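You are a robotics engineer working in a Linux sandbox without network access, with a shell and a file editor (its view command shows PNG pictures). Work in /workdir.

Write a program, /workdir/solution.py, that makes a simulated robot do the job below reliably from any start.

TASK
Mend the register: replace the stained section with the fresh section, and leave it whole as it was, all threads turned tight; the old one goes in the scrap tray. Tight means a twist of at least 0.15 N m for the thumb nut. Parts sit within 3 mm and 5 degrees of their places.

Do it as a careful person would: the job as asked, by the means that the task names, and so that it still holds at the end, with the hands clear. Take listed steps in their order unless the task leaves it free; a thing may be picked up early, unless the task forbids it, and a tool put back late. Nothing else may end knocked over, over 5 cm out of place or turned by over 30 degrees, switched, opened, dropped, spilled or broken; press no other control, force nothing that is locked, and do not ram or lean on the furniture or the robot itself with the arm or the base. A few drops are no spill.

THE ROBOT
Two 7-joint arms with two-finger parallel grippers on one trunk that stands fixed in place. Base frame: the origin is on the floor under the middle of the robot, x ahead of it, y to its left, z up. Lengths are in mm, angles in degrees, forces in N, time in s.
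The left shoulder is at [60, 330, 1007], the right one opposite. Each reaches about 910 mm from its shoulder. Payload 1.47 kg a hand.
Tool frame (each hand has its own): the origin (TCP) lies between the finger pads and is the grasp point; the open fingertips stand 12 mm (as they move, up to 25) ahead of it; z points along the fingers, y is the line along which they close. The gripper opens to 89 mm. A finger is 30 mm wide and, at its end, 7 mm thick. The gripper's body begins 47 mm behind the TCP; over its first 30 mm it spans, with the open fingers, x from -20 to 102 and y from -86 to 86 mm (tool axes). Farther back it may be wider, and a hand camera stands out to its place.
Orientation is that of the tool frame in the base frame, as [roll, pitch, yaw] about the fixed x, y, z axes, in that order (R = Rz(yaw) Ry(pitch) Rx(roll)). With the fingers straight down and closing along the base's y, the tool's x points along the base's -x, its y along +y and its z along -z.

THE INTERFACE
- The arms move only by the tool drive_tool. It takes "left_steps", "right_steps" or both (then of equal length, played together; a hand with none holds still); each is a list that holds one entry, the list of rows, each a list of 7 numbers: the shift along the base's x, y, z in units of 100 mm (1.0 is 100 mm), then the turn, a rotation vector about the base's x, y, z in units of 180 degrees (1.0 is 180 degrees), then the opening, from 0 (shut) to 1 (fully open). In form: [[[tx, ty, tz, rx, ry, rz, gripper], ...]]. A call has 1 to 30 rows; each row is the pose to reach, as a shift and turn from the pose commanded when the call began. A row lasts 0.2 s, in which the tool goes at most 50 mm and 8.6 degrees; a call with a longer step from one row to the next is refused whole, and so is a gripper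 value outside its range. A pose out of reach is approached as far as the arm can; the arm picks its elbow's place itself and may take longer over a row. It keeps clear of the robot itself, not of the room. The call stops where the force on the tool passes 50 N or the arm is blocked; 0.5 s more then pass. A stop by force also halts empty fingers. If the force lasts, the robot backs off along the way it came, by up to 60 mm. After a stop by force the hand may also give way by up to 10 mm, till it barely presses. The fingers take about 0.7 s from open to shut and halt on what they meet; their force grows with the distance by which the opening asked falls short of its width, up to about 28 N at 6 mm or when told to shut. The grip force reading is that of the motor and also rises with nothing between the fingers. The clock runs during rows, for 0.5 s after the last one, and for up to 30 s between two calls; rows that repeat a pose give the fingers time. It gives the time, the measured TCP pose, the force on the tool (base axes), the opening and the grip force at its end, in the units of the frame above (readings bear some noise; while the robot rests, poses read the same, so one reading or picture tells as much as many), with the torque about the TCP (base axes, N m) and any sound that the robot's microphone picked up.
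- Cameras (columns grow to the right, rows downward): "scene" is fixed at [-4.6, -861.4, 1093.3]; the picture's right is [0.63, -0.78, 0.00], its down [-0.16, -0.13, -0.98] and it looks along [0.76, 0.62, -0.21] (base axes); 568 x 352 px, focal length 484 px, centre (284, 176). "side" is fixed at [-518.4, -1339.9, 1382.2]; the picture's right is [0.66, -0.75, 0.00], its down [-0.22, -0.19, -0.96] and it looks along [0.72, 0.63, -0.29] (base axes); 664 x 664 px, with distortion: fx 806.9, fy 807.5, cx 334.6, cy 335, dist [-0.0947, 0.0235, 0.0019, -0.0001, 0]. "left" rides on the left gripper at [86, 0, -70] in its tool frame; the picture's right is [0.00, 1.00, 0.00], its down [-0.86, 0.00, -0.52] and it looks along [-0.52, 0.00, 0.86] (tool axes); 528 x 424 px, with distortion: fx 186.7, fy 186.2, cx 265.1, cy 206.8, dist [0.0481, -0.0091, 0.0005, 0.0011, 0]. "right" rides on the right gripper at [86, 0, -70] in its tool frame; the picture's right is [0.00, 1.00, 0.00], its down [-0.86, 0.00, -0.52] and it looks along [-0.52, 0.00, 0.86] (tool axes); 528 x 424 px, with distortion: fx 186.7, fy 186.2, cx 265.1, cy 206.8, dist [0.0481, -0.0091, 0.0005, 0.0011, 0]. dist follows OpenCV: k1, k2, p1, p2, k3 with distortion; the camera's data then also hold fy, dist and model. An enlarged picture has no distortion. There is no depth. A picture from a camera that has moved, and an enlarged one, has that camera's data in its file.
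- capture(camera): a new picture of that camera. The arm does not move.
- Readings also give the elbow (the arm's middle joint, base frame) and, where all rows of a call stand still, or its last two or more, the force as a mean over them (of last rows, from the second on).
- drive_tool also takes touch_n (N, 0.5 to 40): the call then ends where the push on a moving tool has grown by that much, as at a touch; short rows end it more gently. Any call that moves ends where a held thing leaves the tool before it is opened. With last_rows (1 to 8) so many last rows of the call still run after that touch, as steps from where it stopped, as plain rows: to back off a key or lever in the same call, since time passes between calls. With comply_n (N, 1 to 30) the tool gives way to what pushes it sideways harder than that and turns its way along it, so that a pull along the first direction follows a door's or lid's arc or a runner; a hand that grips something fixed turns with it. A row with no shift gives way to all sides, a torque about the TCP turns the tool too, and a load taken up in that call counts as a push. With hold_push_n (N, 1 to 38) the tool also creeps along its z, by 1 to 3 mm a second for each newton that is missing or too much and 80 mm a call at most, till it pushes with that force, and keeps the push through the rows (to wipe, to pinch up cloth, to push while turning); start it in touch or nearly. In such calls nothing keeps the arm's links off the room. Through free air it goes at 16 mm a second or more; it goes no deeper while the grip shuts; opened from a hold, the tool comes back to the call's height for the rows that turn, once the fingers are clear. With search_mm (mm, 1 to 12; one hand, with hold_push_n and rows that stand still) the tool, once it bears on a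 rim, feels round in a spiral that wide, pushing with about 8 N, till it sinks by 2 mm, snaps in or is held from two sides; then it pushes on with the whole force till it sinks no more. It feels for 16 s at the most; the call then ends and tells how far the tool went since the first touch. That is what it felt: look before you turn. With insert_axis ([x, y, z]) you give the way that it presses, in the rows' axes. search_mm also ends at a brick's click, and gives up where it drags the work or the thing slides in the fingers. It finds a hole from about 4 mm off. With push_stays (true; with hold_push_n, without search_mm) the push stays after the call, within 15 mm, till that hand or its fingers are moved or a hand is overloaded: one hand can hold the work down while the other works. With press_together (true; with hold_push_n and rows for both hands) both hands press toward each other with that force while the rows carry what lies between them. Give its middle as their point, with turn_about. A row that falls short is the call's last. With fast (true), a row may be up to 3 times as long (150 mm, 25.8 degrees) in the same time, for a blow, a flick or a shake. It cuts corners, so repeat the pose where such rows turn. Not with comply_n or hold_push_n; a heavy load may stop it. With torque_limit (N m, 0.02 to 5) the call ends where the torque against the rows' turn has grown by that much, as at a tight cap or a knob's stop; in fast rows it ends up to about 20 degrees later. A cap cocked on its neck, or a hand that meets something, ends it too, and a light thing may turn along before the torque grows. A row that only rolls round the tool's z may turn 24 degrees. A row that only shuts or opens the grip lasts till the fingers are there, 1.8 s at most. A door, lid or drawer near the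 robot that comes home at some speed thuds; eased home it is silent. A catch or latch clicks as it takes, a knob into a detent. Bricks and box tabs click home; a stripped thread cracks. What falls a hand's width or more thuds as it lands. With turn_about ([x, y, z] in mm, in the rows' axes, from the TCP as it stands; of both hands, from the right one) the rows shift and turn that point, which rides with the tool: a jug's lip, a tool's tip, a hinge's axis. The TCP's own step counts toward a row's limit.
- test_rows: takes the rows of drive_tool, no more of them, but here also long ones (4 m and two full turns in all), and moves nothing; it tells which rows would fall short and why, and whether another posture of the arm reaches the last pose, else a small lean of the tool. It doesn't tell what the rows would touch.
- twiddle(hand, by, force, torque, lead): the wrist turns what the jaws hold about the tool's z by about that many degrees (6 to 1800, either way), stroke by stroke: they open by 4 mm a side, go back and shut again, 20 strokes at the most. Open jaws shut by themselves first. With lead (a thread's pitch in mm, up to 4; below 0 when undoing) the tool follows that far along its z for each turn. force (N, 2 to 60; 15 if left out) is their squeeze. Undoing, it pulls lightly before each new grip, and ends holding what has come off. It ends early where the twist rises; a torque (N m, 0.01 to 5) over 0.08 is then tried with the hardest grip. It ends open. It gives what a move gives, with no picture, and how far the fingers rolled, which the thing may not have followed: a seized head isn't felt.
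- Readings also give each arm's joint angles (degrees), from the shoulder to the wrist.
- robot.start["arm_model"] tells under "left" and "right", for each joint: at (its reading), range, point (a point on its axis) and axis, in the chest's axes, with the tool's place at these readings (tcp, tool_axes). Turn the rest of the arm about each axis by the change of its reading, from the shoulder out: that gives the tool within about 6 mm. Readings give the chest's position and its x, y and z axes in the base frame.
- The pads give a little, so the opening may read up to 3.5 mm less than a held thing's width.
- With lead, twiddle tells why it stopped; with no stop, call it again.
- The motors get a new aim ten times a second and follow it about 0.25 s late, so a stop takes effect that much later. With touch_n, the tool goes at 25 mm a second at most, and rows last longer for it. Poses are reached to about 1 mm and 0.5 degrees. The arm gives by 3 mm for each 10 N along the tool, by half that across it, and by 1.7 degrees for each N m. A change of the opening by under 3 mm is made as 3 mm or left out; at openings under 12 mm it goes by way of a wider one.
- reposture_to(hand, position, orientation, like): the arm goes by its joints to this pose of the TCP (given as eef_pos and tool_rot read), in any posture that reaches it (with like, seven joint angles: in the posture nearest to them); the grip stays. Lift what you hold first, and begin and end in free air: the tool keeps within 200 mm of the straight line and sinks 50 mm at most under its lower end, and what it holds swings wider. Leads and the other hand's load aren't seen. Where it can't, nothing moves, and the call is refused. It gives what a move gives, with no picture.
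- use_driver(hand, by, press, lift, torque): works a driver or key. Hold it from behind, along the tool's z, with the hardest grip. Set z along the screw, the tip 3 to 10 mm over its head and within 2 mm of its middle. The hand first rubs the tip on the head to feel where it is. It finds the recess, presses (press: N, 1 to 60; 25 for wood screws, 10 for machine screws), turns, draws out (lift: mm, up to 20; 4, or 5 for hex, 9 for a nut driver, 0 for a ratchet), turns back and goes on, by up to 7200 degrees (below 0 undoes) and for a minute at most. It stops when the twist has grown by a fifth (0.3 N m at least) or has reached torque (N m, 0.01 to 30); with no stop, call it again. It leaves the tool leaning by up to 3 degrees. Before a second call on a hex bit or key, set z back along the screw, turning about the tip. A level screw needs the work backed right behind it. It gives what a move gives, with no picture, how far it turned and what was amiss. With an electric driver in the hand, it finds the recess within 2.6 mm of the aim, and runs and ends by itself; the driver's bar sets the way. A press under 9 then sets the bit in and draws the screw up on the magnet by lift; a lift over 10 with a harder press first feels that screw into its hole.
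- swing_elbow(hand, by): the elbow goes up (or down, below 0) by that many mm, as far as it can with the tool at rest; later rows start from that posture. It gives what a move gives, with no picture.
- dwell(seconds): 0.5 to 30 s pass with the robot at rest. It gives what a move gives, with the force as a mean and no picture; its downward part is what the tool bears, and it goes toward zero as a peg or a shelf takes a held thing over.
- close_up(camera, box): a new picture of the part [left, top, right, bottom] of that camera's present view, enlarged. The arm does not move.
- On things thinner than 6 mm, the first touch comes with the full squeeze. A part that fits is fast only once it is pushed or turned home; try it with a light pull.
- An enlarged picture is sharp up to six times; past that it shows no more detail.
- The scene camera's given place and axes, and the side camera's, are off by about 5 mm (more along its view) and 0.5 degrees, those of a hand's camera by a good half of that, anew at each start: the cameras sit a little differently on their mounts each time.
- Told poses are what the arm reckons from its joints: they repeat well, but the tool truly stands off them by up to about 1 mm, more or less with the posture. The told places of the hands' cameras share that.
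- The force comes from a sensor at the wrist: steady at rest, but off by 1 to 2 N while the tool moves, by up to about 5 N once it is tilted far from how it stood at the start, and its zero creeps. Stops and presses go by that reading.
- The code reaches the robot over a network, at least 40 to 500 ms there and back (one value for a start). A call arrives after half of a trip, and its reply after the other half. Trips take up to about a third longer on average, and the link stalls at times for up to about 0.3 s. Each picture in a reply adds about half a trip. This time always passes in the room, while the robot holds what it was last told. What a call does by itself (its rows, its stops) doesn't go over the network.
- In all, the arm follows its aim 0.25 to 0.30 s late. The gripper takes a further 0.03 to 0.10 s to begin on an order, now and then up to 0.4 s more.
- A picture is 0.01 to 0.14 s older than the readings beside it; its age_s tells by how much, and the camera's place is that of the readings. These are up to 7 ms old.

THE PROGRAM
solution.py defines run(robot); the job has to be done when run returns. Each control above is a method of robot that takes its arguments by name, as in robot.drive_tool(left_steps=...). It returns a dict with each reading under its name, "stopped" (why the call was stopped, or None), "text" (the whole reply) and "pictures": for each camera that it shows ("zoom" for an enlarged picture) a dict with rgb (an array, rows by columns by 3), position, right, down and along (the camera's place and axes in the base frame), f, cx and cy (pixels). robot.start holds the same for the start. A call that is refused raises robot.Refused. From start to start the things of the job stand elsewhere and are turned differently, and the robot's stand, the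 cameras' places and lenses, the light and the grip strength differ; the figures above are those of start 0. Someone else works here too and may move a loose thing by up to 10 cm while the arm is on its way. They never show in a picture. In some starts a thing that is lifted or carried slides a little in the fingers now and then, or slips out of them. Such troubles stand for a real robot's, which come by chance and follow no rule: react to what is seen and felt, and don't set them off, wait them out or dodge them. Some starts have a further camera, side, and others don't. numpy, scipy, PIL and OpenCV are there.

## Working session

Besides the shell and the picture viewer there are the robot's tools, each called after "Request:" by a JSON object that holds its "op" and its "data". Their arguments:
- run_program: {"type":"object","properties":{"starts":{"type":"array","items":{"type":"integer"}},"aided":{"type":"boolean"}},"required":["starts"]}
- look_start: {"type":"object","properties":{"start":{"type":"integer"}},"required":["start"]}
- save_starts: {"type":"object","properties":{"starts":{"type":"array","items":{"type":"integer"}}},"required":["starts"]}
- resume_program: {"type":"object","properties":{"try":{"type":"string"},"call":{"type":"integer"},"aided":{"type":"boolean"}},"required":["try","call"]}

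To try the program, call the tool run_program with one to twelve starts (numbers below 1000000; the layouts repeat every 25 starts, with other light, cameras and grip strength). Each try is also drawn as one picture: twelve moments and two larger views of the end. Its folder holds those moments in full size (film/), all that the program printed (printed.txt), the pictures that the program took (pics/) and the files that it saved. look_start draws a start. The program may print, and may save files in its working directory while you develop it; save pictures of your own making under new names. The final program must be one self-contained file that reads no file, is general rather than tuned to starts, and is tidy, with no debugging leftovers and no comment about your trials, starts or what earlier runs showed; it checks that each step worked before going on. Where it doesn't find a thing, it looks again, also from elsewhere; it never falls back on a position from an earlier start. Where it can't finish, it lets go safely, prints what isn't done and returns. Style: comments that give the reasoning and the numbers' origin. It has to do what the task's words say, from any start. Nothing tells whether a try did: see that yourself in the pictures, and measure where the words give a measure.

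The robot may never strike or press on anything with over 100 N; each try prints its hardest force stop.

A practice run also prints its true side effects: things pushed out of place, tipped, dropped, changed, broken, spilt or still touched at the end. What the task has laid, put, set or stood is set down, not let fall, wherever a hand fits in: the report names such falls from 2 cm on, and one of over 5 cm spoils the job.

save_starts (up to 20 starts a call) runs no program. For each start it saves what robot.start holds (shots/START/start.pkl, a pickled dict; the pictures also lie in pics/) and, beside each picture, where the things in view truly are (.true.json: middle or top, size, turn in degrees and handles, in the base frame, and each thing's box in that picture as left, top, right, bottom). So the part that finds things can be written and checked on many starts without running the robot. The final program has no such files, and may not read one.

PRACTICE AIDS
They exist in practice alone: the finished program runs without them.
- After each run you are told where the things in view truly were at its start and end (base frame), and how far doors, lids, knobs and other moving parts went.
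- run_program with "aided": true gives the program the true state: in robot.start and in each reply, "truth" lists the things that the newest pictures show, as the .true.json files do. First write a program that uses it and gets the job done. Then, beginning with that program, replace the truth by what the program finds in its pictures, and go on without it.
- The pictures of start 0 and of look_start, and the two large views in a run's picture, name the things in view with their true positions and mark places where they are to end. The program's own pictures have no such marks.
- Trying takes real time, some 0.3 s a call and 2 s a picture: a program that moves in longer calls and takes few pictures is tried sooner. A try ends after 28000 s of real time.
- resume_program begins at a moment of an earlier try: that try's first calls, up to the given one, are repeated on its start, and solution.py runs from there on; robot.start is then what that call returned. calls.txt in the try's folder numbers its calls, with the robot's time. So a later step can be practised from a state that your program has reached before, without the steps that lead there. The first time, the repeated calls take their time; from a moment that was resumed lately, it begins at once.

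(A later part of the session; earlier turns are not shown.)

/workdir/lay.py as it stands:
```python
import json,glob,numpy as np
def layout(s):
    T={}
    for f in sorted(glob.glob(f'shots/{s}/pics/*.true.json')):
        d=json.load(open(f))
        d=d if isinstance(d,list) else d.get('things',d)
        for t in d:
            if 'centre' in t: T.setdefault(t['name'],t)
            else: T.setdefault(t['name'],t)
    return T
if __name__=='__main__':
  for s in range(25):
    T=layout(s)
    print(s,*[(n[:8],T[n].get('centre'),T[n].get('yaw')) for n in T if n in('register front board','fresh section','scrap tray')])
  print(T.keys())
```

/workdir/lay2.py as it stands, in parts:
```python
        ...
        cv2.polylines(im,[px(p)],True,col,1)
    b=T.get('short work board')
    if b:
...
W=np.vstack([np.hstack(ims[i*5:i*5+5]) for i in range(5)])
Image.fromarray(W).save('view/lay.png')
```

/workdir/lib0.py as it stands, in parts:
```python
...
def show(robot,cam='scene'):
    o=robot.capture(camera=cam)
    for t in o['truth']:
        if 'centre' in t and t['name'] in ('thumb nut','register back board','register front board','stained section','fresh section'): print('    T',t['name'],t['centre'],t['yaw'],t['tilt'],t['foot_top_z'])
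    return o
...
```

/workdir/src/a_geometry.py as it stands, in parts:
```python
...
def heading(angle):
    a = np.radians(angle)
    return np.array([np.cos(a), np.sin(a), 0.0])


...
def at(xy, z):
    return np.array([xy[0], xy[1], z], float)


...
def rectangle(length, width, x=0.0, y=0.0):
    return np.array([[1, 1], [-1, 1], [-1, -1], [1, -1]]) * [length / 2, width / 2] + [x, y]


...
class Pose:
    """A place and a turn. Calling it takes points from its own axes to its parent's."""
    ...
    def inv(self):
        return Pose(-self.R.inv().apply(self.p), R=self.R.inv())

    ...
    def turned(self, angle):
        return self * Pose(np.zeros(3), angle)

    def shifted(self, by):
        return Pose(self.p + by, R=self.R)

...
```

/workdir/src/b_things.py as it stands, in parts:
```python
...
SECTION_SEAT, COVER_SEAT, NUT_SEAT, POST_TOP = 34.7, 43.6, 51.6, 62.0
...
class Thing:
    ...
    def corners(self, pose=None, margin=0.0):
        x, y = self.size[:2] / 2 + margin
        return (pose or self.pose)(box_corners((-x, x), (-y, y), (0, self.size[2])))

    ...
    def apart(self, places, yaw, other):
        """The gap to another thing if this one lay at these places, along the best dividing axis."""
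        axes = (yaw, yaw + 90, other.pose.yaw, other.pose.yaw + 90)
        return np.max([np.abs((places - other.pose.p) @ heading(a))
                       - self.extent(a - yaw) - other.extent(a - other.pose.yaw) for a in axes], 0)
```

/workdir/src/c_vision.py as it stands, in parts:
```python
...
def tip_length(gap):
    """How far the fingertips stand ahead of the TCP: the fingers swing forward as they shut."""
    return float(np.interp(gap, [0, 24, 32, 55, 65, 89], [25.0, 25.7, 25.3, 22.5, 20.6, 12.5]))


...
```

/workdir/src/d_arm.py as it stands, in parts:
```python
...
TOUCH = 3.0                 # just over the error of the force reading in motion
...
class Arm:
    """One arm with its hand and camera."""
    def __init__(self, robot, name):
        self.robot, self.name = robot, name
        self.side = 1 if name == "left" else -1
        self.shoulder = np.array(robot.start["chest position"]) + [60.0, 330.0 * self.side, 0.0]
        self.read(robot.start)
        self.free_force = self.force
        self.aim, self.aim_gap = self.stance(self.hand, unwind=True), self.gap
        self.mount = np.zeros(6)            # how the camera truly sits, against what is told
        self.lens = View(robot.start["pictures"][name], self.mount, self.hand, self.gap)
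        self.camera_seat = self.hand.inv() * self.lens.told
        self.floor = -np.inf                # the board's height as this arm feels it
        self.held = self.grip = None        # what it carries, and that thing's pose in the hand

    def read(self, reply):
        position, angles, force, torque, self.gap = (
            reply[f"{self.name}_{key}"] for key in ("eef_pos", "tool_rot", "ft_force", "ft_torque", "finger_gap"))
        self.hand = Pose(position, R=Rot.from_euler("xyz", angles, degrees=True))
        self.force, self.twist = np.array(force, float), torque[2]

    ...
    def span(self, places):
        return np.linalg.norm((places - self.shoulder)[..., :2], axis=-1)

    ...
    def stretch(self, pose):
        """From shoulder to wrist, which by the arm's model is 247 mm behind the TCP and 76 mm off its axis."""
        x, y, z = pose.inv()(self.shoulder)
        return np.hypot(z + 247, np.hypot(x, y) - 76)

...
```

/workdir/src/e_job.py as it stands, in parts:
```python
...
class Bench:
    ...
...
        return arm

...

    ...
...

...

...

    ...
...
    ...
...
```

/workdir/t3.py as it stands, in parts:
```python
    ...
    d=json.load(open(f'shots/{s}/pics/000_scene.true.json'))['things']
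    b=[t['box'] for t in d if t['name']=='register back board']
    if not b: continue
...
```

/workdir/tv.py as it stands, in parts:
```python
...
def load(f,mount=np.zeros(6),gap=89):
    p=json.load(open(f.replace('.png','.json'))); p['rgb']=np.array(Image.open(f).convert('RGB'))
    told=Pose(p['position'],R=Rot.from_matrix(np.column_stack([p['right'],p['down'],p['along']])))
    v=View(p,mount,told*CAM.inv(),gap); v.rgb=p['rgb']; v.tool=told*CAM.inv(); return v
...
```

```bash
        nut_shape = [Outline(circle(11.6), 11, ANY, BRASS), Outline(circle(3.3, n=8), 11, ANY)]
        self.nuts = [Thing("thumb nut", (24, 24, 11), nut_shape, 3, Pose(at(foot, NUT_SEAT))) for foot in POSTS]
        self.things = [self.register, self.tray, self.fresh, self.cover, self.stained, *self.nuts]

    def use(self, arm):
        """One hand works over the board at a time."""
        for other in self.arms:
            if other is not arm:
                other.retire()
        return arm

    def nearest_arm(self, p):
        return min(self.arms, key=lambda arm: arm.span(p))

    # ---- room

    def lying(self, *but):
        return [thing for thing in self.things if thing.pose and not thing.seat and thing not in but]

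    def room(self, thing, places, yaw, but=None):
        """Free space round the thing if it lay there. Tall neighbours count as nearer: the fingers widen upward."""
        return np.min([thing.apart(places, yaw, other) - other.size[2] / 4 for other in self.lying(thing, but)], 0)

    def inside(self, places):
        """How far places lie within the board's ends, and within its sides."""
        return (self.board.size / 2 - np.abs(self.board.pose.inv()(places)))[..., :2]

    def merit(self, thing, places, yaw, arms, but=None):
        """How good these places are for the thing: roomy, well on the board and in easy reach, all in mm."""
        room, inside = self.room(thing, places, yaw, but), self.inside(places)
        extents = [thing.extent(self.board.pose.yaw + turn - yaw) for turn in (0, 90)]
        overhang = np.maximum(np.add(extents, 5) - inside, 0).sum(-1)
        tipping = np.maximum(25 - inside.min(-1), 0)
        too_far = np.array([np.maximum(arm.span(places) - EASY_SPAN, 0) for arm in arms])
        return (np.minimum(room, 20) + 0.5 * np.minimum(room, 40) - 0.3 * overhang - 5 * tipping
                - np.sum(0.3 * too_far + 3 * np.clip(too_far - 25, 0, 30), 0))

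    def free_place(self, thing, near, yaws, arms, but=None):
        """The best pose on a grid over the board; among equals, the nearest and the first of the yaws."""
        places = self.board.pose(box_corners(*(np.arange(-half, half, 5) for half in self.board.size[:2] / 2), [0]))
        merits = np.array([self.merit(thing, places, yaw, arms, but) - 0.3 * k for k, yaw in enumerate(yaws)])
        merits -= 0.06 * np.linalg.norm((places - near)[:, :2], axis=1)
        k, best = np.unravel_index(np.argmax(merits), merits.shape)
        return Pose(places[best], yaws[k])

    # ---- finding

    def plausible(self, thing, pose):
        """On or by the board, and not the thing's twin or some other thing that is known to lie there."""
        return self.inside(pose.p).min() > -120 and all(
            np.linalg.norm((pose.p - other.pose.p)[:2]) > 20 for other in self.lying(thing, self.register, self.tray))

    def survey(self):
        """Find the board and what lies on it, roughly, from about 300 mm over a bench of common height."""
        for x, y in (540, -45), (480, 60), (580, -150):
            for arm in sorted(self.arms, key=lambda arm: -arm.side * y):
                place = np.array([x, y + 155 * arm.side, 1030.0])
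                # With the wrist near the end of its range, the camera looks ahead past the fingers.
                arm.travel(hand_pose(np.r_[place, arm.azimuth(place) + 28 * arm.side, 0, -14]))
            views = [arm.view() for arm in self.arms]
            for thing in self.board, self.register, self.tray, self.fresh:
                if thing.pose:
                    continue
                # The two cameras do not agree yet, so each is asked alone.
                if thing is self.board:
                    found = [spot([view], thing.shape, box_corners([720], [-60], [710, 730, 750, 770, 790]), 250, LEVEL)
                             for view in views]
                else:
                    found = [spot([view], thing.shape, [self.board.pose.p], 400, LEVEL,
                                  lambda pose: self.inside(pose.p).min() > -40) for view in views]
                pose, share = max(found, key=lambda result: result[1])
                if share < FOUND:
                    break
                thing.pose = pose
            else:
                return
        raise Stuck(f"the {thing.name} is not to be seen")

    def feel_board(self):
        """Each hand touches a bare place. If they disagree, one has come down on something else."""
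        heights = []
        for arm in self.arms:
            near = self.board.pose.p + [-100, arm.side * np.random.uniform(0, 150), 0]
            place = self.free_place(self.nuts[0], near, [0], [arm]).p
            arm.floor = place[2]
            heights.append(self.use(arm).feel_height(place, 25))
        if None in heights or np.ptp(heights) > 3:
            raise Mishap("the height of the work board is uncertain")
        for arm, height in zip(self.arms, heights):
            arm.floor = height
        for thing in self.board, *self.lying():
            thing.pose = thing.pose.level(np.mean(heights))

    def as_felt(self, arm, pose):
        """The arms reckon heights up to 1 mm apart; what lies on the board lies where this one felt it."""
        return pose.level(arm.floor) if abs(pose.p[2] - arm.floor) < 2.5 and pose.tilt < 2.5 else pose

    def look(self, arm, thing):
        """Find the thing from where the hand is, where it lay or as far off as someone may have moved it."""
        view, last = arm.view(thing.corners(margin=22)), self.as_felt(arm, thing.pose)
        pose, share = fit([view], thing.shape, last, 10)
        reversed_pose, reversed_share = fit([view], thing.shape, pose.turned(180))
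        if reversed_share > share + 0.08:
            pose, share = reversed_pose, reversed_share
        if share < FOUND + 0.1:
            other, other_share = spot([arm.view()], thing.shape, [last.p], 130, FLAT, lambda p: self.plausible(thing, p))
            if other_share > share and np.linalg.norm(other.p - pose.p) > 3:
                pose = other
            share = max(share, other_share)
        if share >= FOUND:
            thing.pose = pose
        return share >= FOUND

    def look_around(self, arm, centre, height, count, points=None):
        """Views of a place from several sides, by rolling the wrist from the nearer end of its range."""
        views = []
        for roll in np.linspace(-135, 135, count) * (1 if arm.roll(arm.hand) < 0 else -1):
            yaw = arm.mid_yaw(centre) + roll
            arm.travel(upright(at(centre, arm.floor + height) + 25 * heading(yaw), yaw))
            views.append(arm.view(points))
        return views

    def search(self, thing):
        """Look for a thing at any height and tilt, first where it was last, then over either half of the board."""
        places = [thing.pose.p, *self.board.pose([[-160, 0, 0], [160, 0, 0], [0, 0, 0]])]
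        for _ in range(len(places)):
            place = places.pop(0)
            arm = self.use(self.nearest_arm(place))
            views = self.look_around(arm, place, 190, 3)
            heights = arm.floor + (np.arange(0, POST_TOP, 12) if thing.lost else np.zeros(1))
            pose, share = spot(views, thing.shape, [at(place, z) for z in heights], 200,
                               LEVEL if thing in self.nuts else FALLEN, lambda p: self.plausible(thing, p))
            if share < FOUND:
                continue
            if np.linalg.norm((pose.p - place)[:2]) < 70:
                thing.pose, thing.lost = self.as_felt(arm, pose), False
                return
            places.insert(0, pose.p)        # too far off to be measured well: look again from over it
        raise Mishap(f"the {thing.name} is not to be seen")

    def approach(self, thing, plan):
        """Hover over a thing until it is seen where it was expected. plan() gives an arm, the hand's pose
        in the thing's axes and whatever else it decides; the last plan is returned."""
        subject = self.register if thing.seat else thing

        def planned():
            if thing.seat:
                thing.pose = self.register.pose * thing.seat
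            arm, hold, *rest = plan()
            return arm, thing.pose * hold, rest

        for _ in range(5):
            if subject.lost:
                self.search(subject)
            arm, pose, rest = planned()
            self.use(arm).travel(pose.nudged([0, 0, -60, 0, 0, 0]).shifted(30 * UP))
            if not self.look(arm, subject):
                self.search(subject)
            now_arm, now_pose, rest = planned()
            if now_arm is arm and now_pose.close_to(pose, 12, 10):
                if abs(arm.aim[3] - arm.stance(pose, unwind=True)[3]) > 20:     # a search has turned the hand away
                    arm.travel(pose)
                return arm, now_pose, *rest
        raise Mishap(f"the {thing.name} does not stay in its place")

    def calibrate(self, arm):
        """Learn how the camera sits on the hand: seen from four sides, the register must be in one place."""
        register = self.register
        self.approach(register, lambda: (arm, self.choose_hold(register, arms=[arm])[1]))
        views = self.look_around(arm, register.pose.p, 140, 4, register.corners(margin=18))
        alone = [fit([view], register.shape, register.pose, 14)[0] for view in views]
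        pose = Pose(np.mean([one.p for one in alone], 0), alone[0].yaw)
        mount = arm.mount.copy()
        mount[:3] += np.mean([view.camera.R.inv().apply(pose.p - one.p) for view, one in zip(views, alone)], 0)
        for _ in range(2):
            pose, share = fit(views, register.shape, pose, mount=mount)
        if share < FOUND + 0.1:
            raise Mishap(f"the {arm.name} camera's views of the register disagree")
        arm.mount, register.pose = mount, pose

    # ---- handling

    def choose_hold(self, thing, goals=(), arms=None):
        """The plainest grip across the thing that an arm can take now and keep at one of the goals.

        Far things are reached by leaning the hand and taking them nearer their end."""
        options = []
        turns = range(0, 360, 30 if thing in self.nuts else 180)
        for arm, turn, lean, goal in product(arms or self.arms, turns, range(-10, 51, 5), goals or [thing.pose]):
            toward_end = np.clip(2 * (lean - 10), 0, max(thing.size[0] / 2 - 30, 0))
            hold = tips_at(toward_end * heading(turn) + thing.grip_height * UP, turn, lean, thing.size[1])
            poses = [thing.pose * hold, goal * hold]
            stretch = max(arm.stretch(pose) for pose in poses)
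            if stretch <= STRETCH_LIMIT:
                wound_up = sum(max(abs(arm.roll(pose)) - 150, 0) for pose in poses)
                way = np.linalg.norm(poses[0].p - arm.hand.p) + abs(arm.roll(poses[0]) - arm.roll(arm.hand))
                options.append((12 * abs(lean) + max(stretch - 600, 0) + 2 * wound_up + 0.05 * way, arm, hold, goal))
        return min(options, key=lambda option: option[0])[1:] if options else None

    def reach_for(self, thing, goals=()):
        """Bring the open fingers down on either side of a thing; gives the arm and the goal that suits its grip."""
        def plan():
            choice = self.choose_hold(thing, goals) or self.choose_hold(thing)
            if not choice:
                raise Mishap(f"the {thing.name} is out of reach")
            return choice

        arm, pose, goal = self.approach(thing, plan)
        if goals and goal not in goals:
            raise Mishap(f"no hand reaches both the {thing.name} and its place")
        arm.aim_gap = thing.size[1] + (12 if arm.mount.any() else 28)   # wider while the camera is uncertain
        arm.settle(pose.shifted((thing.size[2] - thing.grip_height + 12) * UP), 0.6)
        if arm.lower(pose.p[2]) and arm.hand.p[2] > pose.p[2] + 3:
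            raise Mishap(f"the fingers met something on their way to the {thing.name}")
        return arm, goal

    def check_shut(self, arm, thing):
        """The pads give, so the opening reads up to 3.5 mm less than the thing is wide."""
        if not -4 < arm.gap - thing.size[1] < 3:
            raise Mishap(f"the {thing.name} is not between the fingers")

    def pick(self, thing, goals=()):
        arm, goal = self.reach_for(thing, goals)
        arm.fingers(0)
        self.check_shut(arm, thing)
        self.lift(arm, thing)
        return arm, goal

    def lift(self, arm, thing):
        """Raise a gripped thing straight up until it is free of whatever it lay in."""
        grip = arm.hand.inv() * thing.pose
        # The pads have centred it between them and turned it square to them.
        across = grip.R.apply(heading(wrap(arm.aim[3] + 90 - thing.pose.yaw, 360) // 1))
        askew = wrap(grip.yaw, 30 if thing in self.nuts else 180)
        arm.grip = Pose(grip.p * [1, 0, 1], R=Rot.from_euler("z", -askew, degrees=True) * grip.R)
        arm.held, thing.seat = thing, None
        rise = arm.floor + self.headroom(thing, thing.pose) - thing.corners()[:, 2].min()
        # The heaviest thing, the register, weighs under 3 N; much more means that it has caught.
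        if arm.shift(max(rise, 8) * UP, step=5, touch_n=10):
            raise Mishap(f"the {thing.name} does not come free")
        self.check_grip(arm)

    def check_grip(self, arm):
        """See how the thing lies in the fingers, in which it may have slid."""
        thing = arm.held
        if arm.mount.any():
            pose = arm.hand * arm.grip
            view = arm.view(thing.corners(pose, margin=15), mask_load=False)
            give = FLAT if thing in self.nuts else HELD
            pose, share = fit([view], thing.shape, fit([view], thing.shape, pose, 6, give)[0], 0, give)
            if share >= FOUND:
                arm.grip = arm.hand.inv() * pose
                return True
        return False

    def headroom(self, thing, pose):
        """How high over the board the thing has to be to pass this pose."""
        return 12 + max([other.size[2] for other in self.lying(thing) if thing.apart(pose.p, pose.yaw, other) < 25], default=0)

    def carry(self, arm, goal):
        """Take the held thing to above its goal, no higher than need be, since it may slip."""
        thing, end = arm.held, arm.stance(arm.drawn_in(goal * arm.grip.inv()), unwind=True)
        end[2] = arm.aim[2]
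        stances = [arm.aim, *arm.route(end, 30)]
        poses = [hand_pose(stance) * arm.grip for stance in stances]
        hang = end[2] - min(thing.corners(pose)[:, 2].min() for pose in poses)
        needs = [arm.floor + hang + self.headroom(thing, pose) for pose in poses]
        for height, leg in groupby(zip(np.maximum(needs[:-1], needs[1:]), stances[1:]), key=lambda row: row[0]):
            if abs(height - arm.aim[2]) > 3:
                arm.shift((height - arm.aim[2]) * UP, step=20)
            arm.play([np.r_[stance[:2], height, stance[3:]] for _, stance in leg])

    def let_go(self, arm):
        thing, arm.held = arm.held, None
        thing.pose = self.as_felt(arm, arm.hand * arm.grip)
        arm.fingers(thing.size[1] + 9)      # the tray has room for little more
        arm.rise()

    def set_down(self, arm, goal):
        """Lower the held thing until it is felt to bear, and only then open."""
        thing, goal = arm.held, self.as_felt(arm, goal)
        self.carry(arm, goal)
        self.check_grip(arm)
        pose = goal * arm.grip.inv()
        arm.settle(Pose(at(pose.p, arm.aim[2]), R=pose.R), 1.0)
        if not arm.lower(pose.p[2] - 12) or arm.hand.p[2] > pose.p[2] + 12:
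            raise Mishap(f"the {thing.name} does not come to rest where it should")
        self.let_go(arm)

    def park(self, arm, arms=None):
        """Lay the held thing on a free place within reach of these arms."""
        now = arm.hand * arm.grip
        widest = 0 if arm.held in self.nuts else 90 if np.hypot(*arm.aim[4:]) < 12 else 30
        turns = [turn for turn in sorted(range(-widest, widest + 1, 15), key=abs)
                 if turn == 0 or abs(arm.roll(arm.hand) + turn) < 155]
        self.set_down(arm, self.free_place(arm.held, now.p, now.yaw + np.array(turns), {arm, *(arms or ())}))

    def choose_hook(self, thing):
        """Both fingertips just behind the thing's far side, as upright and as near its middle as reach allows."""
        arm = self.nearest_arm(thing.pose.p)
        far = -np.sign(thing.pose.inv()(arm.shoulder)[1])
        options = []
        for lean, along in product(range(15, 56, 5), np.linspace(-0.33, 0.33, 9) * thing.size[0]):
            # The leaning fingers have to pass the thing's upper edge on their way down.
            behind = thing.size[1] / 2 + 3 + (thing.size[2] - 3) * np.tan(np.radians(lean)) + 15 * np.cos(np.radians(lean))
            hook = tips_at(np.array([along, far * behind, 3.0]), -90 * far, lean, 0.28 * thing.size[0])
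            options.append((30 * max(arm.stretch(thing.pose * hook) - STRETCH_LIMIT, 0) + lean + abs(along), hook))
        return arm, min(options, key=lambda option: option[0])[1]

    def rake(self, thing):
        """Draw a thing that lies too far off to be gripped a little nearer with the fingertips."""
        arm, pose = self.approach(thing, lambda: self.choose_hook(thing))
        arm.aim_gap = 0.28 * thing.size[0]
        arm.settle(pose.shifted((thing.size[2] + 10) * UP), 1.0)
        if arm.lower(pose.p[2]):
            arm.shift(1.5 * UP)
        # The fingers' friction lets the pull stray by 30 degrees, toward free room and the board's middle.
        pulls = np.array([55 * heading(arm.aim[3] + stray) for stray in (0, -10, 10, -20, 20, -30, 30)])
        pull = pulls[np.argmax(self.merit(thing, thing.pose.p + pulls, thing.pose.yaw, [arm]))]
        start = arm.hand.p
        arm.shift(pull, step=5, touch_n=8)
        thing.pose = thing.pose.shifted(at(arm.hand.p - start, 0))
        arm.shift(-0.08 * pull + 6 * UP)
        arm.rise()

    def fetch(self, thing, goals):
        """Bring a loose thing to where an upright hand can take it to one of the goals, and pick it up."""
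        for _ in range(8):
            choice = self.choose_hold(thing, goals)
            if choice and choice[1].tilt > 179:
                return self.pick(thing, goals)
            if self.choose_hold(thing):
                arm, _ = self.pick(thing)
                reaches = arm.span(goals[0].p) < EASY_SPAN + 30
                self.park(arm, [] if reaches else [self.nearest_arm(goals[0].p)])
            else:
                self.rake(thing)
        raise Mishap(f"the {thing.name} cannot be brought within reach")

    def clear_hands(self):
        """Lay down what a failed step has left in a hand, and draw the fingers out of the work."""
        for arm in self.arms:
            if arm.held:
                self.park(arm)
            elif arm.aim[2] < arm.floor + CLEAR - 10:
                arm.fingers(max(arm.aim_gap, min(arm.gap + 9, FULL_GAP)) if arm.aim_gap == 0 else arm.aim_gap)
                arm.rise()

    def persist(self, step, *arguments):
        for _ in range(TRIES):
            try:
                self.clear_hands()
                return step(*arguments)
            except (Mishap, self.arms[0].robot.Refused) as mishap:
                reason = str(mishap)
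                print(f"Trying again: {reason}.")
        raise Stuck(reason)


# --------------------------------------------------------------------------- the job

STROKE = 270.0      # fits the wrist's range, and as a multiple of 30 leaves the nut's flats facing the pads
STROKE_LEAD = THREAD_PITCH * STROKE / 360
SEATED = 0.08       # twist that tells a seated nut from a running one: four times the sensor's noise
TIGHT = 0.25        # the 0.15 asked for, with room for that noise and for the nut to relax
HOLD_DOWN = 12.0    # left alone, the register turns with the nut from 0.15 on; this push makes that fivefold


class Repair(Bench):
    def post(self, index, z):
        return self.register.pose(at(POSTS[index], z))

    def workable(self):
        """Both hands reach the register's middle upright, and one of them each post."""
        register = self.register
        return (all(arm.span(register.pose.p) < EASY_SPAN + 30 for arm in self.arms)
                and all(self.nearest_arm(p).span(p) < EASY_SPAN + 25 for p in register.pose(POSTS))
                and self.inside(register.pose(POSTS)).min() > 15)

    def draw_up_register(self):
        """Set the register crosswise between the arms, unless it stands well already."""
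        register = self.register
        if self.workable() and not register.lost:
            return
        crosswise = register.pose.yaw + wrap(90 - register.pose.yaw, 180)
        wishes = register, at((600, 0), 0), crosswise + np.array([0, -15, 15]), self.arms
        goal, without = self.free_place(*wishes), self.free_place(*wishes, but=self.fresh)
        if self.merit(register, goal.p, goal.yaw, self.arms) < self.merit(register, without.p, without.yaw, self.arms, self.fresh) - 20:
            # The fresh section lies in the way. It is parked as though the register stood there already.
            arm, _ = self.pick(self.fresh)
            goal, stand_in = without, Thing("register", register.size, [])
            stand_in.pose = goal
            self.things.append(stand_in)
            try:
                self.park(arm)
            finally:
                self.things.remove(stand_in)
        self.set_down(*self.pick(register, [goal]))

    def turn_nut(self, arm, by, push, step=22.5, **options):
        """Roll the wrist with the nut, following the thread and pushing down; tells whether a limit ended it."""
        rows = int(np.ceil(abs(by) / step))
        start = arm.aim - np.eye(6)[2] * GIVE[2] * push
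        turn = np.array([0, 0, THREAD_PITCH / 360, 1, 0, 0]) * by
        if push > TOUCH:
            arm.play([start])
        return arm.play([start + turn * (k + 1) / rows for k in range(rows)], **options)

    def regrip(self, arm, nut, place, yaw):
        """Open, roll the wrist to the yaw with the TCP at the place, and shut on the nut again."""
        here, goal = np.r_[arm.aim[:2], max(arm.aim[2], place[2]), arm.aim[3:]], np.r_[place, yaw, 0, 0]
        back = [np.r_[place, stance[3], 0, 0] for stance in np.linspace(here, goal, int(abs(yaw - here[3]) / 23) + 2)]
        arm.play([here, *back, goal], [nut.size[1] + 9] * (len(back) + 1) + [0])
        self.check_shut(arm, nut)

    def stroke_start(self, arm, direction):
        """The yaw near one end of the wrist's range at which the pads meet flats of the nut, as they do now."""
        yaw = arm.mid_yaw(arm.hand.p) - direction * STROKE / 2
        return yaw + wrap(arm.aim[3] - yaw, 30)

    def take_nut_off(self, nut):
        if not nut.seat:
            return self.search(nut) if nut.lost else None
        arm, _ = self.reach_for(nut)
        seated = at(nut.pose.p, arm.floor + NUT_SEAT + nut.grip_height + tip_length(nut.size[1]))
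        start = self.stroke_start(arm, 1)
        for stroke in range(16):
            risen = nut.seat.p[2] - NUT_SEAT
            self.regrip(arm, nut, seated + risen * UP, start)
            self.turn_nut(arm, STROKE, *((HOLD_DOWN, 15) if stroke == 0 else (0,)))
            nut.seat.p[2] = NUT_SEAT + min(risen + STROKE_LEAD, THREAD_LENGTH)
            if risen + STROKE_LEAD >= THREAD_LENGTH:
                # A free nut weighs 0.35 N; one that still holds lifts the register's end with over 1.5 N.
                arm.shift(2.5 * UP)
                arm.play([arm.aim] * 3)
                if arm.free_force[2] - arm.force[2] < 1.0:
                    nut.pose = Pose(arm.hand((tip_length(arm.gap) + nut.grip_height) * UP), arm.aim[3])
                    self.lift(arm, nut)
                    return self.park(arm)
                arm.shift(-2.5 * UP)
        raise Mishap("a thumb nut does not come off")

    def lay_open(self, kind, top):
        """From now on the register shows this layer and the bare posts, and can be gripped only by its back board."""
        self.register.shape, self.register.grip_height = face(kind, top, DARK) + posts(top), 2.0

    def take_cover_off(self):
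        if self.cover.seat or self.cover.lost:
            self.park(self.pick(self.cover)[0])
        self.lay_open("stained", COVER_SEAT)

    def tray_places(self):
        return [self.tray.pose.turned(turn).shifted(TRAY_FLOOR * UP) for turn in (0, 180)]

    def scrap_stained(self):
        arm = self.nearest_arm(self.tray.pose.p)
        self.approach(self.tray, lambda: (arm, self.tray.pose.inv() * upright(self.tray.pose.p + 90 * UP, arm.mid_yaw(self.tray.pose.p))))
        arm, goal = self.pick(self.stained, self.tray_places())
        self.set_down(arm, goal)

    def sight_posts(self, arm, seat, aside, indices):
        """Hold the load beside its seat, so that the camera sees past it, and measure the posts."""
        register = self.register
        for _ in range(3):
            before = register.pose
            hand = (before * Pose(aside[1] * heading(90)) * seat * arm.grip.inv()).nudged([-aside[0], 0, 0, 0, 0, 0])
            self.carry(arm, hand * arm.grip)
            if not self.look(arm, register):
                register.lost = True
            if register.lost or not self.workable():
                break
            if register.pose.close_to(before, 10, 10):
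                shape = [register.shape[-2:][k] for k in indices]
                views = arm.details([self.post(k, (seat.p[2] + POST_TOP) / 2) for k in indices])
                # The layers lie on the posts with 0.8 mm of play.
                pose, share = fit(views, shape, register.pose, 0, np.array([1, 1, 0.01, 0.01, 0.01, 0.01 + 0.8 * (len(indices) > 1)]))
                if share >= FOUND:
                    register.pose = pose
                return
        raise Mishap("the register is not where it stood")

    def slip_over_posts(self, arm, goal):
        """Lower the held part over the posts to its goal. Where it bears on a tip, it feels round in widening circles."""
        self.carry(arm, goal)
        self.check_grip(arm)
        if arm.held not in self.nuts:
            pose = arm.hand * arm.grip
            pose, share = fit(arm.details(pose(POSTS + arm.held.size[2] * UP)), arm.held.shape[-2:], pose, 0,
                              np.array([1, 1, 0.01, 0.01, 0.01, 0.5]))
            if share >= FOUND:
                arm.grip = arm.hand.inv() * pose
        pose = goal * arm.grip.inv()
        on_tips = pose.p[2] + arm.floor + POST_TOP - goal.p[2]
        arm.settle(Pose(at(pose.p, on_tips + 4), R=pose.R), 0.3)
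        centre = arm.stance(pose)
        arm.lower(pose.p[2] - 3)
        for radius in 1.2, 2.0, 2.8:
            if arm.hand.p[2] < on_tips - 2.5:
                break
            ring = [np.r_[at(centre, arm.aim[2]) + radius * heading(angle), centre[3:]] for angle in range(0, 400, 40)]
            arm.play(ring, hold_push_n=4)
        if on_tips - 2.5 > arm.hand.p[2] > pose.p[2] + 1.5:
            arm.lower(pose.p[2] - 3)
        if arm.hand.p[2] > pose.p[2] + 2:
            raise Mishap(f"the {arm.held.name} does not go over the posts")

    def put_plate_on(self, plate, height, kind):
        self.draw_up_register()
        seat = Pose(height * UP)
        arm, _ = self.fetch(plate, [self.register.pose * seat])
        self.sight_posts(arm, seat, (50, 60), (0, 1))
        self.slip_over_posts(arm, self.register.pose * seat)
        self.let_go(arm)
        plate.seat = seat
        self.lay_open(kind, height + plate.size[2])

    def put_nut_on(self, nut, index):
        if nut.seat:
            arm, _ = self.reach_for(nut)
        else:
            self.draw_up_register()
            # With the pads in line with the register, the camera sees all of it past the fingers.
            seats = [Pose(at(POSTS[index], NUT_SEAT + THREAD_LENGTH), turn) for turn in range(0, 360, 90)]
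            arm, _ = self.fetch(nut, [self.register.pose * seat for seat in seats])
            yaw = arm.mid_yaw(self.post(index, 0))
            yaw += wrap(self.register.pose.yaw + 90 - yaw, 180)
            seat = Pose(seats[0].p, (upright(np.zeros(3), yaw) * arm.grip).yaw - self.register.pose.yaw)
            self.sight_posts(arm, seat, (60, 0), [index])
            self.slip_over_posts(arm, self.register.pose * seat)
            arm.held, nut.seat = None, seat
            self.turn_nut(arm, self.stroke_start(arm, 1) - arm.aim[3], TOUCH)
        seated = at(self.post(index, 0), arm.floor + NUT_SEAT + nut.grip_height + tip_length(nut.size[1]))
        snug = False
        for _ in range(18):
            risen = nut.seat.p[2] - NUT_SEAT
            self.regrip(arm, nut, seated + risen * UP, self.stroke_start(arm, -1))
            if snug and self.turn_nut(arm, -STROKE / 2, HOLD_DOWN, 4.5, torque_limit=TIGHT):
                break
            snug = not snug and self.turn_nut(arm, -STROKE, TOUCH, torque_limit=SEATED)
            nut.seat.p[2] = NUT_SEAT + max(risen - STROKE_LEAD, 0)
        else:
            raise Mishap("a thumb nut does not come tight")
        arm.play([np.r_[arm.aim[:2], arm.hand.p[2], arm.aim[3:]]] * 2, [0, nut.size[1] + 9])
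        top = arm.feel_height(self.post(index, NUT_SEAT + nut.size[2]), 9)
        if top is None or abs(top - arm.floor - NUT_SEAT - nut.size[2]) > 1.5:
            raise Mishap("a thumb nut is not down on the cover")

    def put_back(self, home):
        self.register.shape, self.register.grip_height = face("cover", NUT_SEAT, DARK), 30
        if not self.register.pose.close_to(home, 15, 10) or self.register.lost:
            self.set_down(*self.pick(self.register, [home]))

    def steps(self):
        yield "look over the bench", self.survey
        yield "feel the height of the work board", self.feel_board
        home = self.register.pose
        yield "bring the register within reach", self.draw_up_register
        for arm in sorted(self.arms, key=lambda arm: -arm.span(arm.hand.p)):
            yield f"calibrate the {arm.name} camera", self.calibrate, arm
        for nut in self.nuts:
            yield "take a thumb nut off", self.take_nut_off, nut
        yield "take the cover off", self.take_cover_off
        yield "put the stained section in the scrap tray", self.scrap_stained
        yield "put the fresh section in", self.put_plate_on, self.fresh, SECTION_SEAT, "fresh"
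        yield "put the cover on", self.put_plate_on, self.cover, COVER_SEAT, "cover"
        for index, nut in enumerate(self.nuts):
            yield "screw a thumb nut on", self.put_nut_on, nut, index
        yield "put the register back", self.put_back, home


def run(robot):
    job = Repair(robot)
    try:
        for words, *step in job.steps():
            job.persist(*step)
    except Stuck as reason:
        print(f"Not done: {words}: {reason}")
    for arm in job.arms:
        arm.retire()
E
cat > src/z_dev.py <<'E'


# ===== development logging =====
import sys,time,traceback,pickle
np.set_printoptions(precision=2,suppress=True,linewidth=200)
_LOG=[None]; _T=[0.0]; _N=[0]; _TRUTH={}; _VIEWS=[]; _FITS=[]
def log(*a):
    if _LOG[0] is None: _LOG[0]=open('log.txt','w')
    print(f'[{_N[0]} {_T[0]:.0f}]',*a,file=_LOG[0],flush=True)
def _who(k=2,n=4):
    f=sys._getframe(k); out=[]
    while f and len(out)<n:
        nm=f.f_code.co_name
        if nm in('persist','_persist'): break
        if not nm.startswith(('_','<')) and nm not in('play','move','shift'): out.append(nm)
        f=f.f_back
    return '<'.join(out)
Pose.__repr__=lambda s:f'({s.p[0]:.1f} {s.p[1]:.1f} {s.p[2]:.1f} y{s.yaw:.1f}'+(f' t{s.tilt:.1f})' if s.tilt>.05 else ')')
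class _Robot:
    def __init__(s,r): s.r=r; s.start=r.start; s.Refused=r.Refused
    def __getattr__(s,n):
        def _call(**k):
            _N[0]+=1
            o=getattr(s.r,n)(**k); _T[0]=o.get('t',_T[0])
            if n=='drive_tool':
                a='left' if 'left_steps' in k else 'right'
                ex=[l for l in o['text'].split('\n') if not l.startswith(('t:','left_','right_','chest','left joints','right joints','stopped'))]
                log(' ',a[0],_who(n=3),len(k[a+'_steps'][0]),{x:y for x,y in k.items() if 'steps' not in x} or '',o[a+'_eef_pos'],o[a+'_tool_rot'],'F',o[a+'_ft_force'],'T',o[a+'_ft_torque'],'g',o[a+'_finger_gap'],'J7',o[a+'_joint angles'][6],(o['stopped'] or '')[:60],ex or '')
            elif o.get('truth'):
                for t in o['truth']:
                    key=t['name']; c=t.get('centre',t.get('top'))
                    val=(tuple(c),t.get('yaw'),t.get('tilt'))
                    if key in('blue section','pink section'): continue
                    if val not in _TRUTH.setdefault(key,[])[-(3 if 'nut' in key else 1):]:
                        _TRUTH[key].append(val); log('      TRUTH',key,*val)
            return o
        return _call
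_view=Arm.view
def _v(s,*a,**k):
    v=_view(s,*a,**k); v.n=_N[0]
    v.meta=dict(n=v.n,arm=s.name,mount=s.mount.copy(),hand=(s.hand.p,s.hand.R.as_quat()),gap=s.gap,load=s.held.corners(s.hand*s.grip,margin=2) if s.held and k.get('mask_load',True) else None)
    return v
Arm.view=_v
_fit=fit; _spot=spot; _D=[0]
def fit(views,shape,pose,reach=0.0,give=FLAT,mount=None):
    r=_fit(views,shape,pose,reach,give,mount)
    if not _D[0]:
        log('    fit',_who(),[v.n for v in views],pose,'->',r[0],f'q={r[1]:.2f}',mount if mount is not None else '')
        _FITS.append(dict(who=_who(),views=[v.meta for v in views],shape=[(type(o).__name__,o.__dict__) for o in shape],pose=(pose.p,pose.R.as_quat()),out=(r[0].p,r[0].R.as_quat()),reach=reach,give=give,q=r[1]))
    return r
def spot(views,shape,centres,radius,give=FLAT,*a):
    _D[0]+=1; t=time.process_time()
    try: r=_spot(views,shape,centres,radius,give,*a)
    finally: _D[0]-=1
    log('    spot',_who(),[v.n for v in views],r[0],f'q={r[1]:.2f}',f'{time.process_time()-t:.1f}s')
    _FITS.append(dict(who='spot<'+_who(),views=[v.meta for v in views],shape=[(type(o).__name__,o.__dict__) for o in shape],centres=np.array(centres),radius=radius,out=r[0] and (r[0].p,r[0].R.as_quat()),give=give,q=r[1]))
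    return r
_p=Bench.persist
def _persist(s,step,*a):
    log('STEP',step.__name__,*[getattr(x,'name',x) for x in a])
    r=_p(s,step,*a)
    log('STATE',repr(dict(arms=[(float(x.floor),np.round(x.mount,3).tolist()) for x in s.arms],things=[t.pose and np.round([*t.pose.p,t.pose.yaw],2).tolist() for t in [s.board]+s.things])))
    return r
Bench.persist=_persist
_mi=Mishap.__init__
def _m(s,*a): _mi(s,*a); log('MISHAP',*a)
Mishap.__init__=_m
_run=run
def run(robot):
    t=time.time()
    try: _run(_Robot(robot))
    except Exception: log(traceback.format_exc()); print(traceback.format_exc()[-700:])
    pickle.dump(_FITS,open('fits.pkl','wb'))
    print('sim',_T[0],'calls',_N[0],'real',round(time.time()-t))
E
cat > build.sh <<'E'
#!/bin/bash
cd /workdir
if [ "$1" = final ]; then cat src/[a-f]_*.py > solution.py; else cat src/[a-f]_*.py src/z_dev.py $1 > solution.py; fi
python3 -c "import solution" && wc -l solution.py
E
chmod +x build.sh; ./build.sh; python3 --version
```

```text
1299 solution.py
Python 3.13.15
```

```bash
cd /workdir && wc -l src/* && cat > mock.py <<'E'
"""kinematic mock: checks logic, row limits and room on all layouts"""
import pickle,glob,sys
from lay import layout
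from PIL import Image
exec(''.join(open(f).read() for f in sorted(glob.glob('src/[a-f]_*.py'))))
np.set_printoptions(precision=1,suppress=True,linewidth=200)
import json,os
BOARDS={0:(700,-200,-98),2:(775,0,-90),5:(735,-90,-92),6:(784,-20,-92),8:(700,20,-86),13:(700,-90,-95),17:(690,40,-83),18:(720,-5,-92),21:(730,20,-90)}
if os.path.exists('boards.json'): BOARDS.update({int(k):v for k,v in json.load(open('boards.json')).items()})
class Mock:
    class Refused(Exception): pass
    def __init__(s,n):
        s.start=pickle.load(open(f'shots/{n}/start.pkl','rb')); s.o={k:v for k,v in s.start.items() if k!='pictures'}; s.t=0; s.turn=0; s.calls=0; s.worst=0; s.roll=0
    def drive_tool(s,**k):
        a='left' if 'left_steps' in k else 'right'; arm=[x for x in s.job.arms if x.name==a][0]; o=s.o; J=s.job
        P=Pose(o[a+'_eef_pos'],R=Rot.from_euler('xyz',o[a+'_tool_rot'],degrees=True)); last=P; o['stopped']=None; s.calls+=1
        for r in k[a+'_steps'][0]:
            r=np.array(r); Q=Pose(P.p+100*r[:3],R=Rot.from_rotvec(180*r[3:6],degrees=True)*P.R)
            d=(last.R.inv()*Q.R).as_rotvec(degrees=True)
            assert np.linalg.norm(Q.p-last.p)<50 and (np.linalg.norm(d)<8.6 or (np.linalg.norm(d)<24 and np.hypot(*d[:2])<1 and np.linalg.norm(Q.p-last.p)<2)),(d,Q.p-last.p)
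            last=Q; s.t+=.2; s.worst=max(s.worst,arm.stretch(Q))
            if 'torque_limit' in k:
                s.turn+=abs(d[2])
                if s.turn>2200:
                    o['stopped']='torque'
                    if k['torque_limit']>.2: s.turn=0
                    break
        g=r[6]*89
        if g==0: g=23 if (arm.held in J.nuts or o[a+'_finger_gap']<53) else 55
        if k.get('touch_n')==TOUCH:
            if arm.held:
                p=Q*arm.grip; z=arm.held.corners(p)[:,2].min(); sup=s.z0
                if arm.held is not J.register and J.register.apart(J.register.pose.p,J.register.pose.yaw,type('x',(),dict(pose=p,extent=lambda a:0)))<0: sup+=NUT_SEAT+6.5 if arm.held in J.nuts else COVER_SEAT if arm.held is J.cover else SECTION_SEAT
                if np.linalg.norm((p.p-J.tray.pose.p)[:2])<30: sup+=4
            else: z=Q.p[2]-tip_length(g); sup=s.z0+(62.6 if abs(g-12)<.1 and np.linalg.norm((Q.p-J.register.pose.p)[:2])<60 else 0)
            if z<sup: Q.p[2]+=sup-z; o['stopped']='touch'
        s.t+=.8
        o[a+'_eef_pos']=Q.p; o[a+'_tool_rot']=Q.R.as_euler('xyz',degrees=True); o[a+'_finger_gap']=g
        return o
def trial(n,rng=None):
    T=layout(n); m=Mock(n); J=m.job=Repair(m); z=m.z0=T['register back board']['foot_top_z'][0]; notes=[]; drawn=[]
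    def survey():
        b=T.get('short work board'); b=BOARDS.get(n) or (*b['centre'][:2],b['yaw'])
        J.board.pose=Pose(at(b,z),b[2]); J.tray.pose=Pose(at(T['scrap tray']['top'],z),T['scrap tray']['yaw']+90)
        for t,nm in((J.register,'register back board'),(J.fresh,'fresh section')): t.pose=Pose(at(T[nm]['centre'],z),T[nm]['yaw'])
        while rng:
            t=[J.register,J.fresh,J.tray][rng.integers(3)]; p=t.pose.shifted(rng.uniform(30,100)*heading(rng.uniform(0,360))).turned(rng.uniform(-30,30))
            if min(t.apart(p.p,p.yaw,o) for o in J.lying(t))>15 and J.inside(p.p).min()>40 and J.nearest_arm(p.p).span(p.p)<(835 if t is J.fresh else 780): t.pose=p; break
        for t in J.board,*J.lying(): drawn.append((t,t.pose,1))
    J.survey=survey
    def cal(arm): J.use(arm); arm.mount[0]=1e-3
    J.calibrate=cal; J.look=lambda *a,**k:True; J.check_grip=lambda *a,**k:True; J.verify=lambda *a,**k:True
    Arm.details=Arm.view=lambda *a,**k:None
    globals()['fit']=lambda v,s,p,*a,**k:(p,1.0)
    sd=J.set_down; rk=J.rake
    def set_down(arm,goal):
        t=arm.held; notes.append(f"{arm.name[0]}:{t.name[:3]} r{J.room(t,goal.p,goal.yaw,J.tray if t is J.stained else None):.0f} s{arm.span(goal.p):.0f}"+(f" L{180-arm.hand.tilt:.0f}" if arm.hand.tilt<179 else '')); drawn.append((t,goal,2)); sd(arm,goal)
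    def rake(t): notes.append('RAKE'); rk(t)
    J.set_down=set_down; J.rake=rake
    try:
        for w,*st in J.steps(): J.persist(*st)
    except Stuck as e: notes.append('STUCK '+str(e))
    print(n,f't{m.t:.0f} n{m.calls} w{m.worst:.0f}',' | '.join(notes))
    im=np.full((240,420,3),255,np.uint8)
    for t,p,w in drawn:
        c=p(np.c_[rectangle(*t.size[:2]),np.zeros(4)]); col=dict(w=(150,120,60),s=(200,0,0),r=(0,140,0),f=(0,0,255),c=(0,0,0),t=(220,160,0))[t.name[0]]
        cv2.polylines(im,[np.c_[(370-c[:,1])*.45,(990-c[:,0])*.45].astype(np.int32)],True,col,w)
    cv2.putText(im,str(n),(5,20),0,.6,(0,0,0)); return im
if __name__=='__main__':
    rng=np.random.default_rng(int(sys.argv[1])) if len(sys.argv)>1 else None
    ims=[trial(n,rng) for n in range(25)]
    Image.fromarray(np.vstack([np.hstack(ims[i*5:i*5+5]) for i in range(5)])).save('view/lay.png')
E
time python3 mock.py
```

```text
   96 src/a_geometry.py
   99 src/b_things.py
  221 src/c_vision.py
  211 src/d_arm.py
    9 src/dev.py
  598 src/e_job.py
   74 src/z_dev.py
 1308 total
0 t557 n249 w640 r:reg r131 s639 | l:thu r38 s689 | l:thu r34 s698 | l:cov r-7 s697 | r:sta r248 s684 | RAKE | r:fre r41 s672 L25 | r:reg r128 s657
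1 t495 n218 w625 l:thu r41 s662 | l:thu r42 s677 | l:cov r21 s679 | r:sta r95 s575 | l:fre r4 s564 L15
2 t571 n257 w639 l:reg r41 s646 | l:thu r40 s675 | r:thu r40 s588 | l:cov r42 s644 | r:sta r57 s702 | RAKE | RAKE | l:fre r-9 s678 L20 | l:reg r139 s696Traceback (most recent call last):
  File "/workdir/mock.py", line 71, in <module>
    ims=[trial(n,rng) for n in range(25)]
         ~~~~~^^^^^^^
  File "/workdir/mock.py", line 61, in trial
    for w,*st in J.steps(): J.persist(*st)
                            ~~~~~~~~~^^^^^
  File "<string>", line 999, in persist
  File "<string>", line 1157, in put_plate_on
  File "<string>", line 1113, in sight_posts
  File "<string>", line 917, in carry
  File "<string>", line 518, in play
  File "/workdir/mock.py", line 20, in drive_tool
    assert np.linalg.norm(Q.p-last.p)<50 and (np.linalg.norm(d)<8.6 or (np.linalg.norm(d)<24 and np.hypot(*d[:2])<1 and np.linalg.norm(Q.p-last.p)<2)),(d,Q.p-last.p)
           ^^^^^^^^^^^^^^^^^^^^^^^^^^^^^^^^^^^^^^^^^^^^^^^^^^^^^^^^^^^^^^^^^^^^^^^^^^^^^^^^^^^^^^^^^^^^^^^^^^^^^^^^^^^^^^^^^^^^^^^^^^^^^^^^^^^^^^^^^^^
AssertionError: (array([ 0. ,  0. , 22.1]), array([0., 0., 3.]))

real	0m9.838s
user	0m9.641s
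sys	0m0.154s
```

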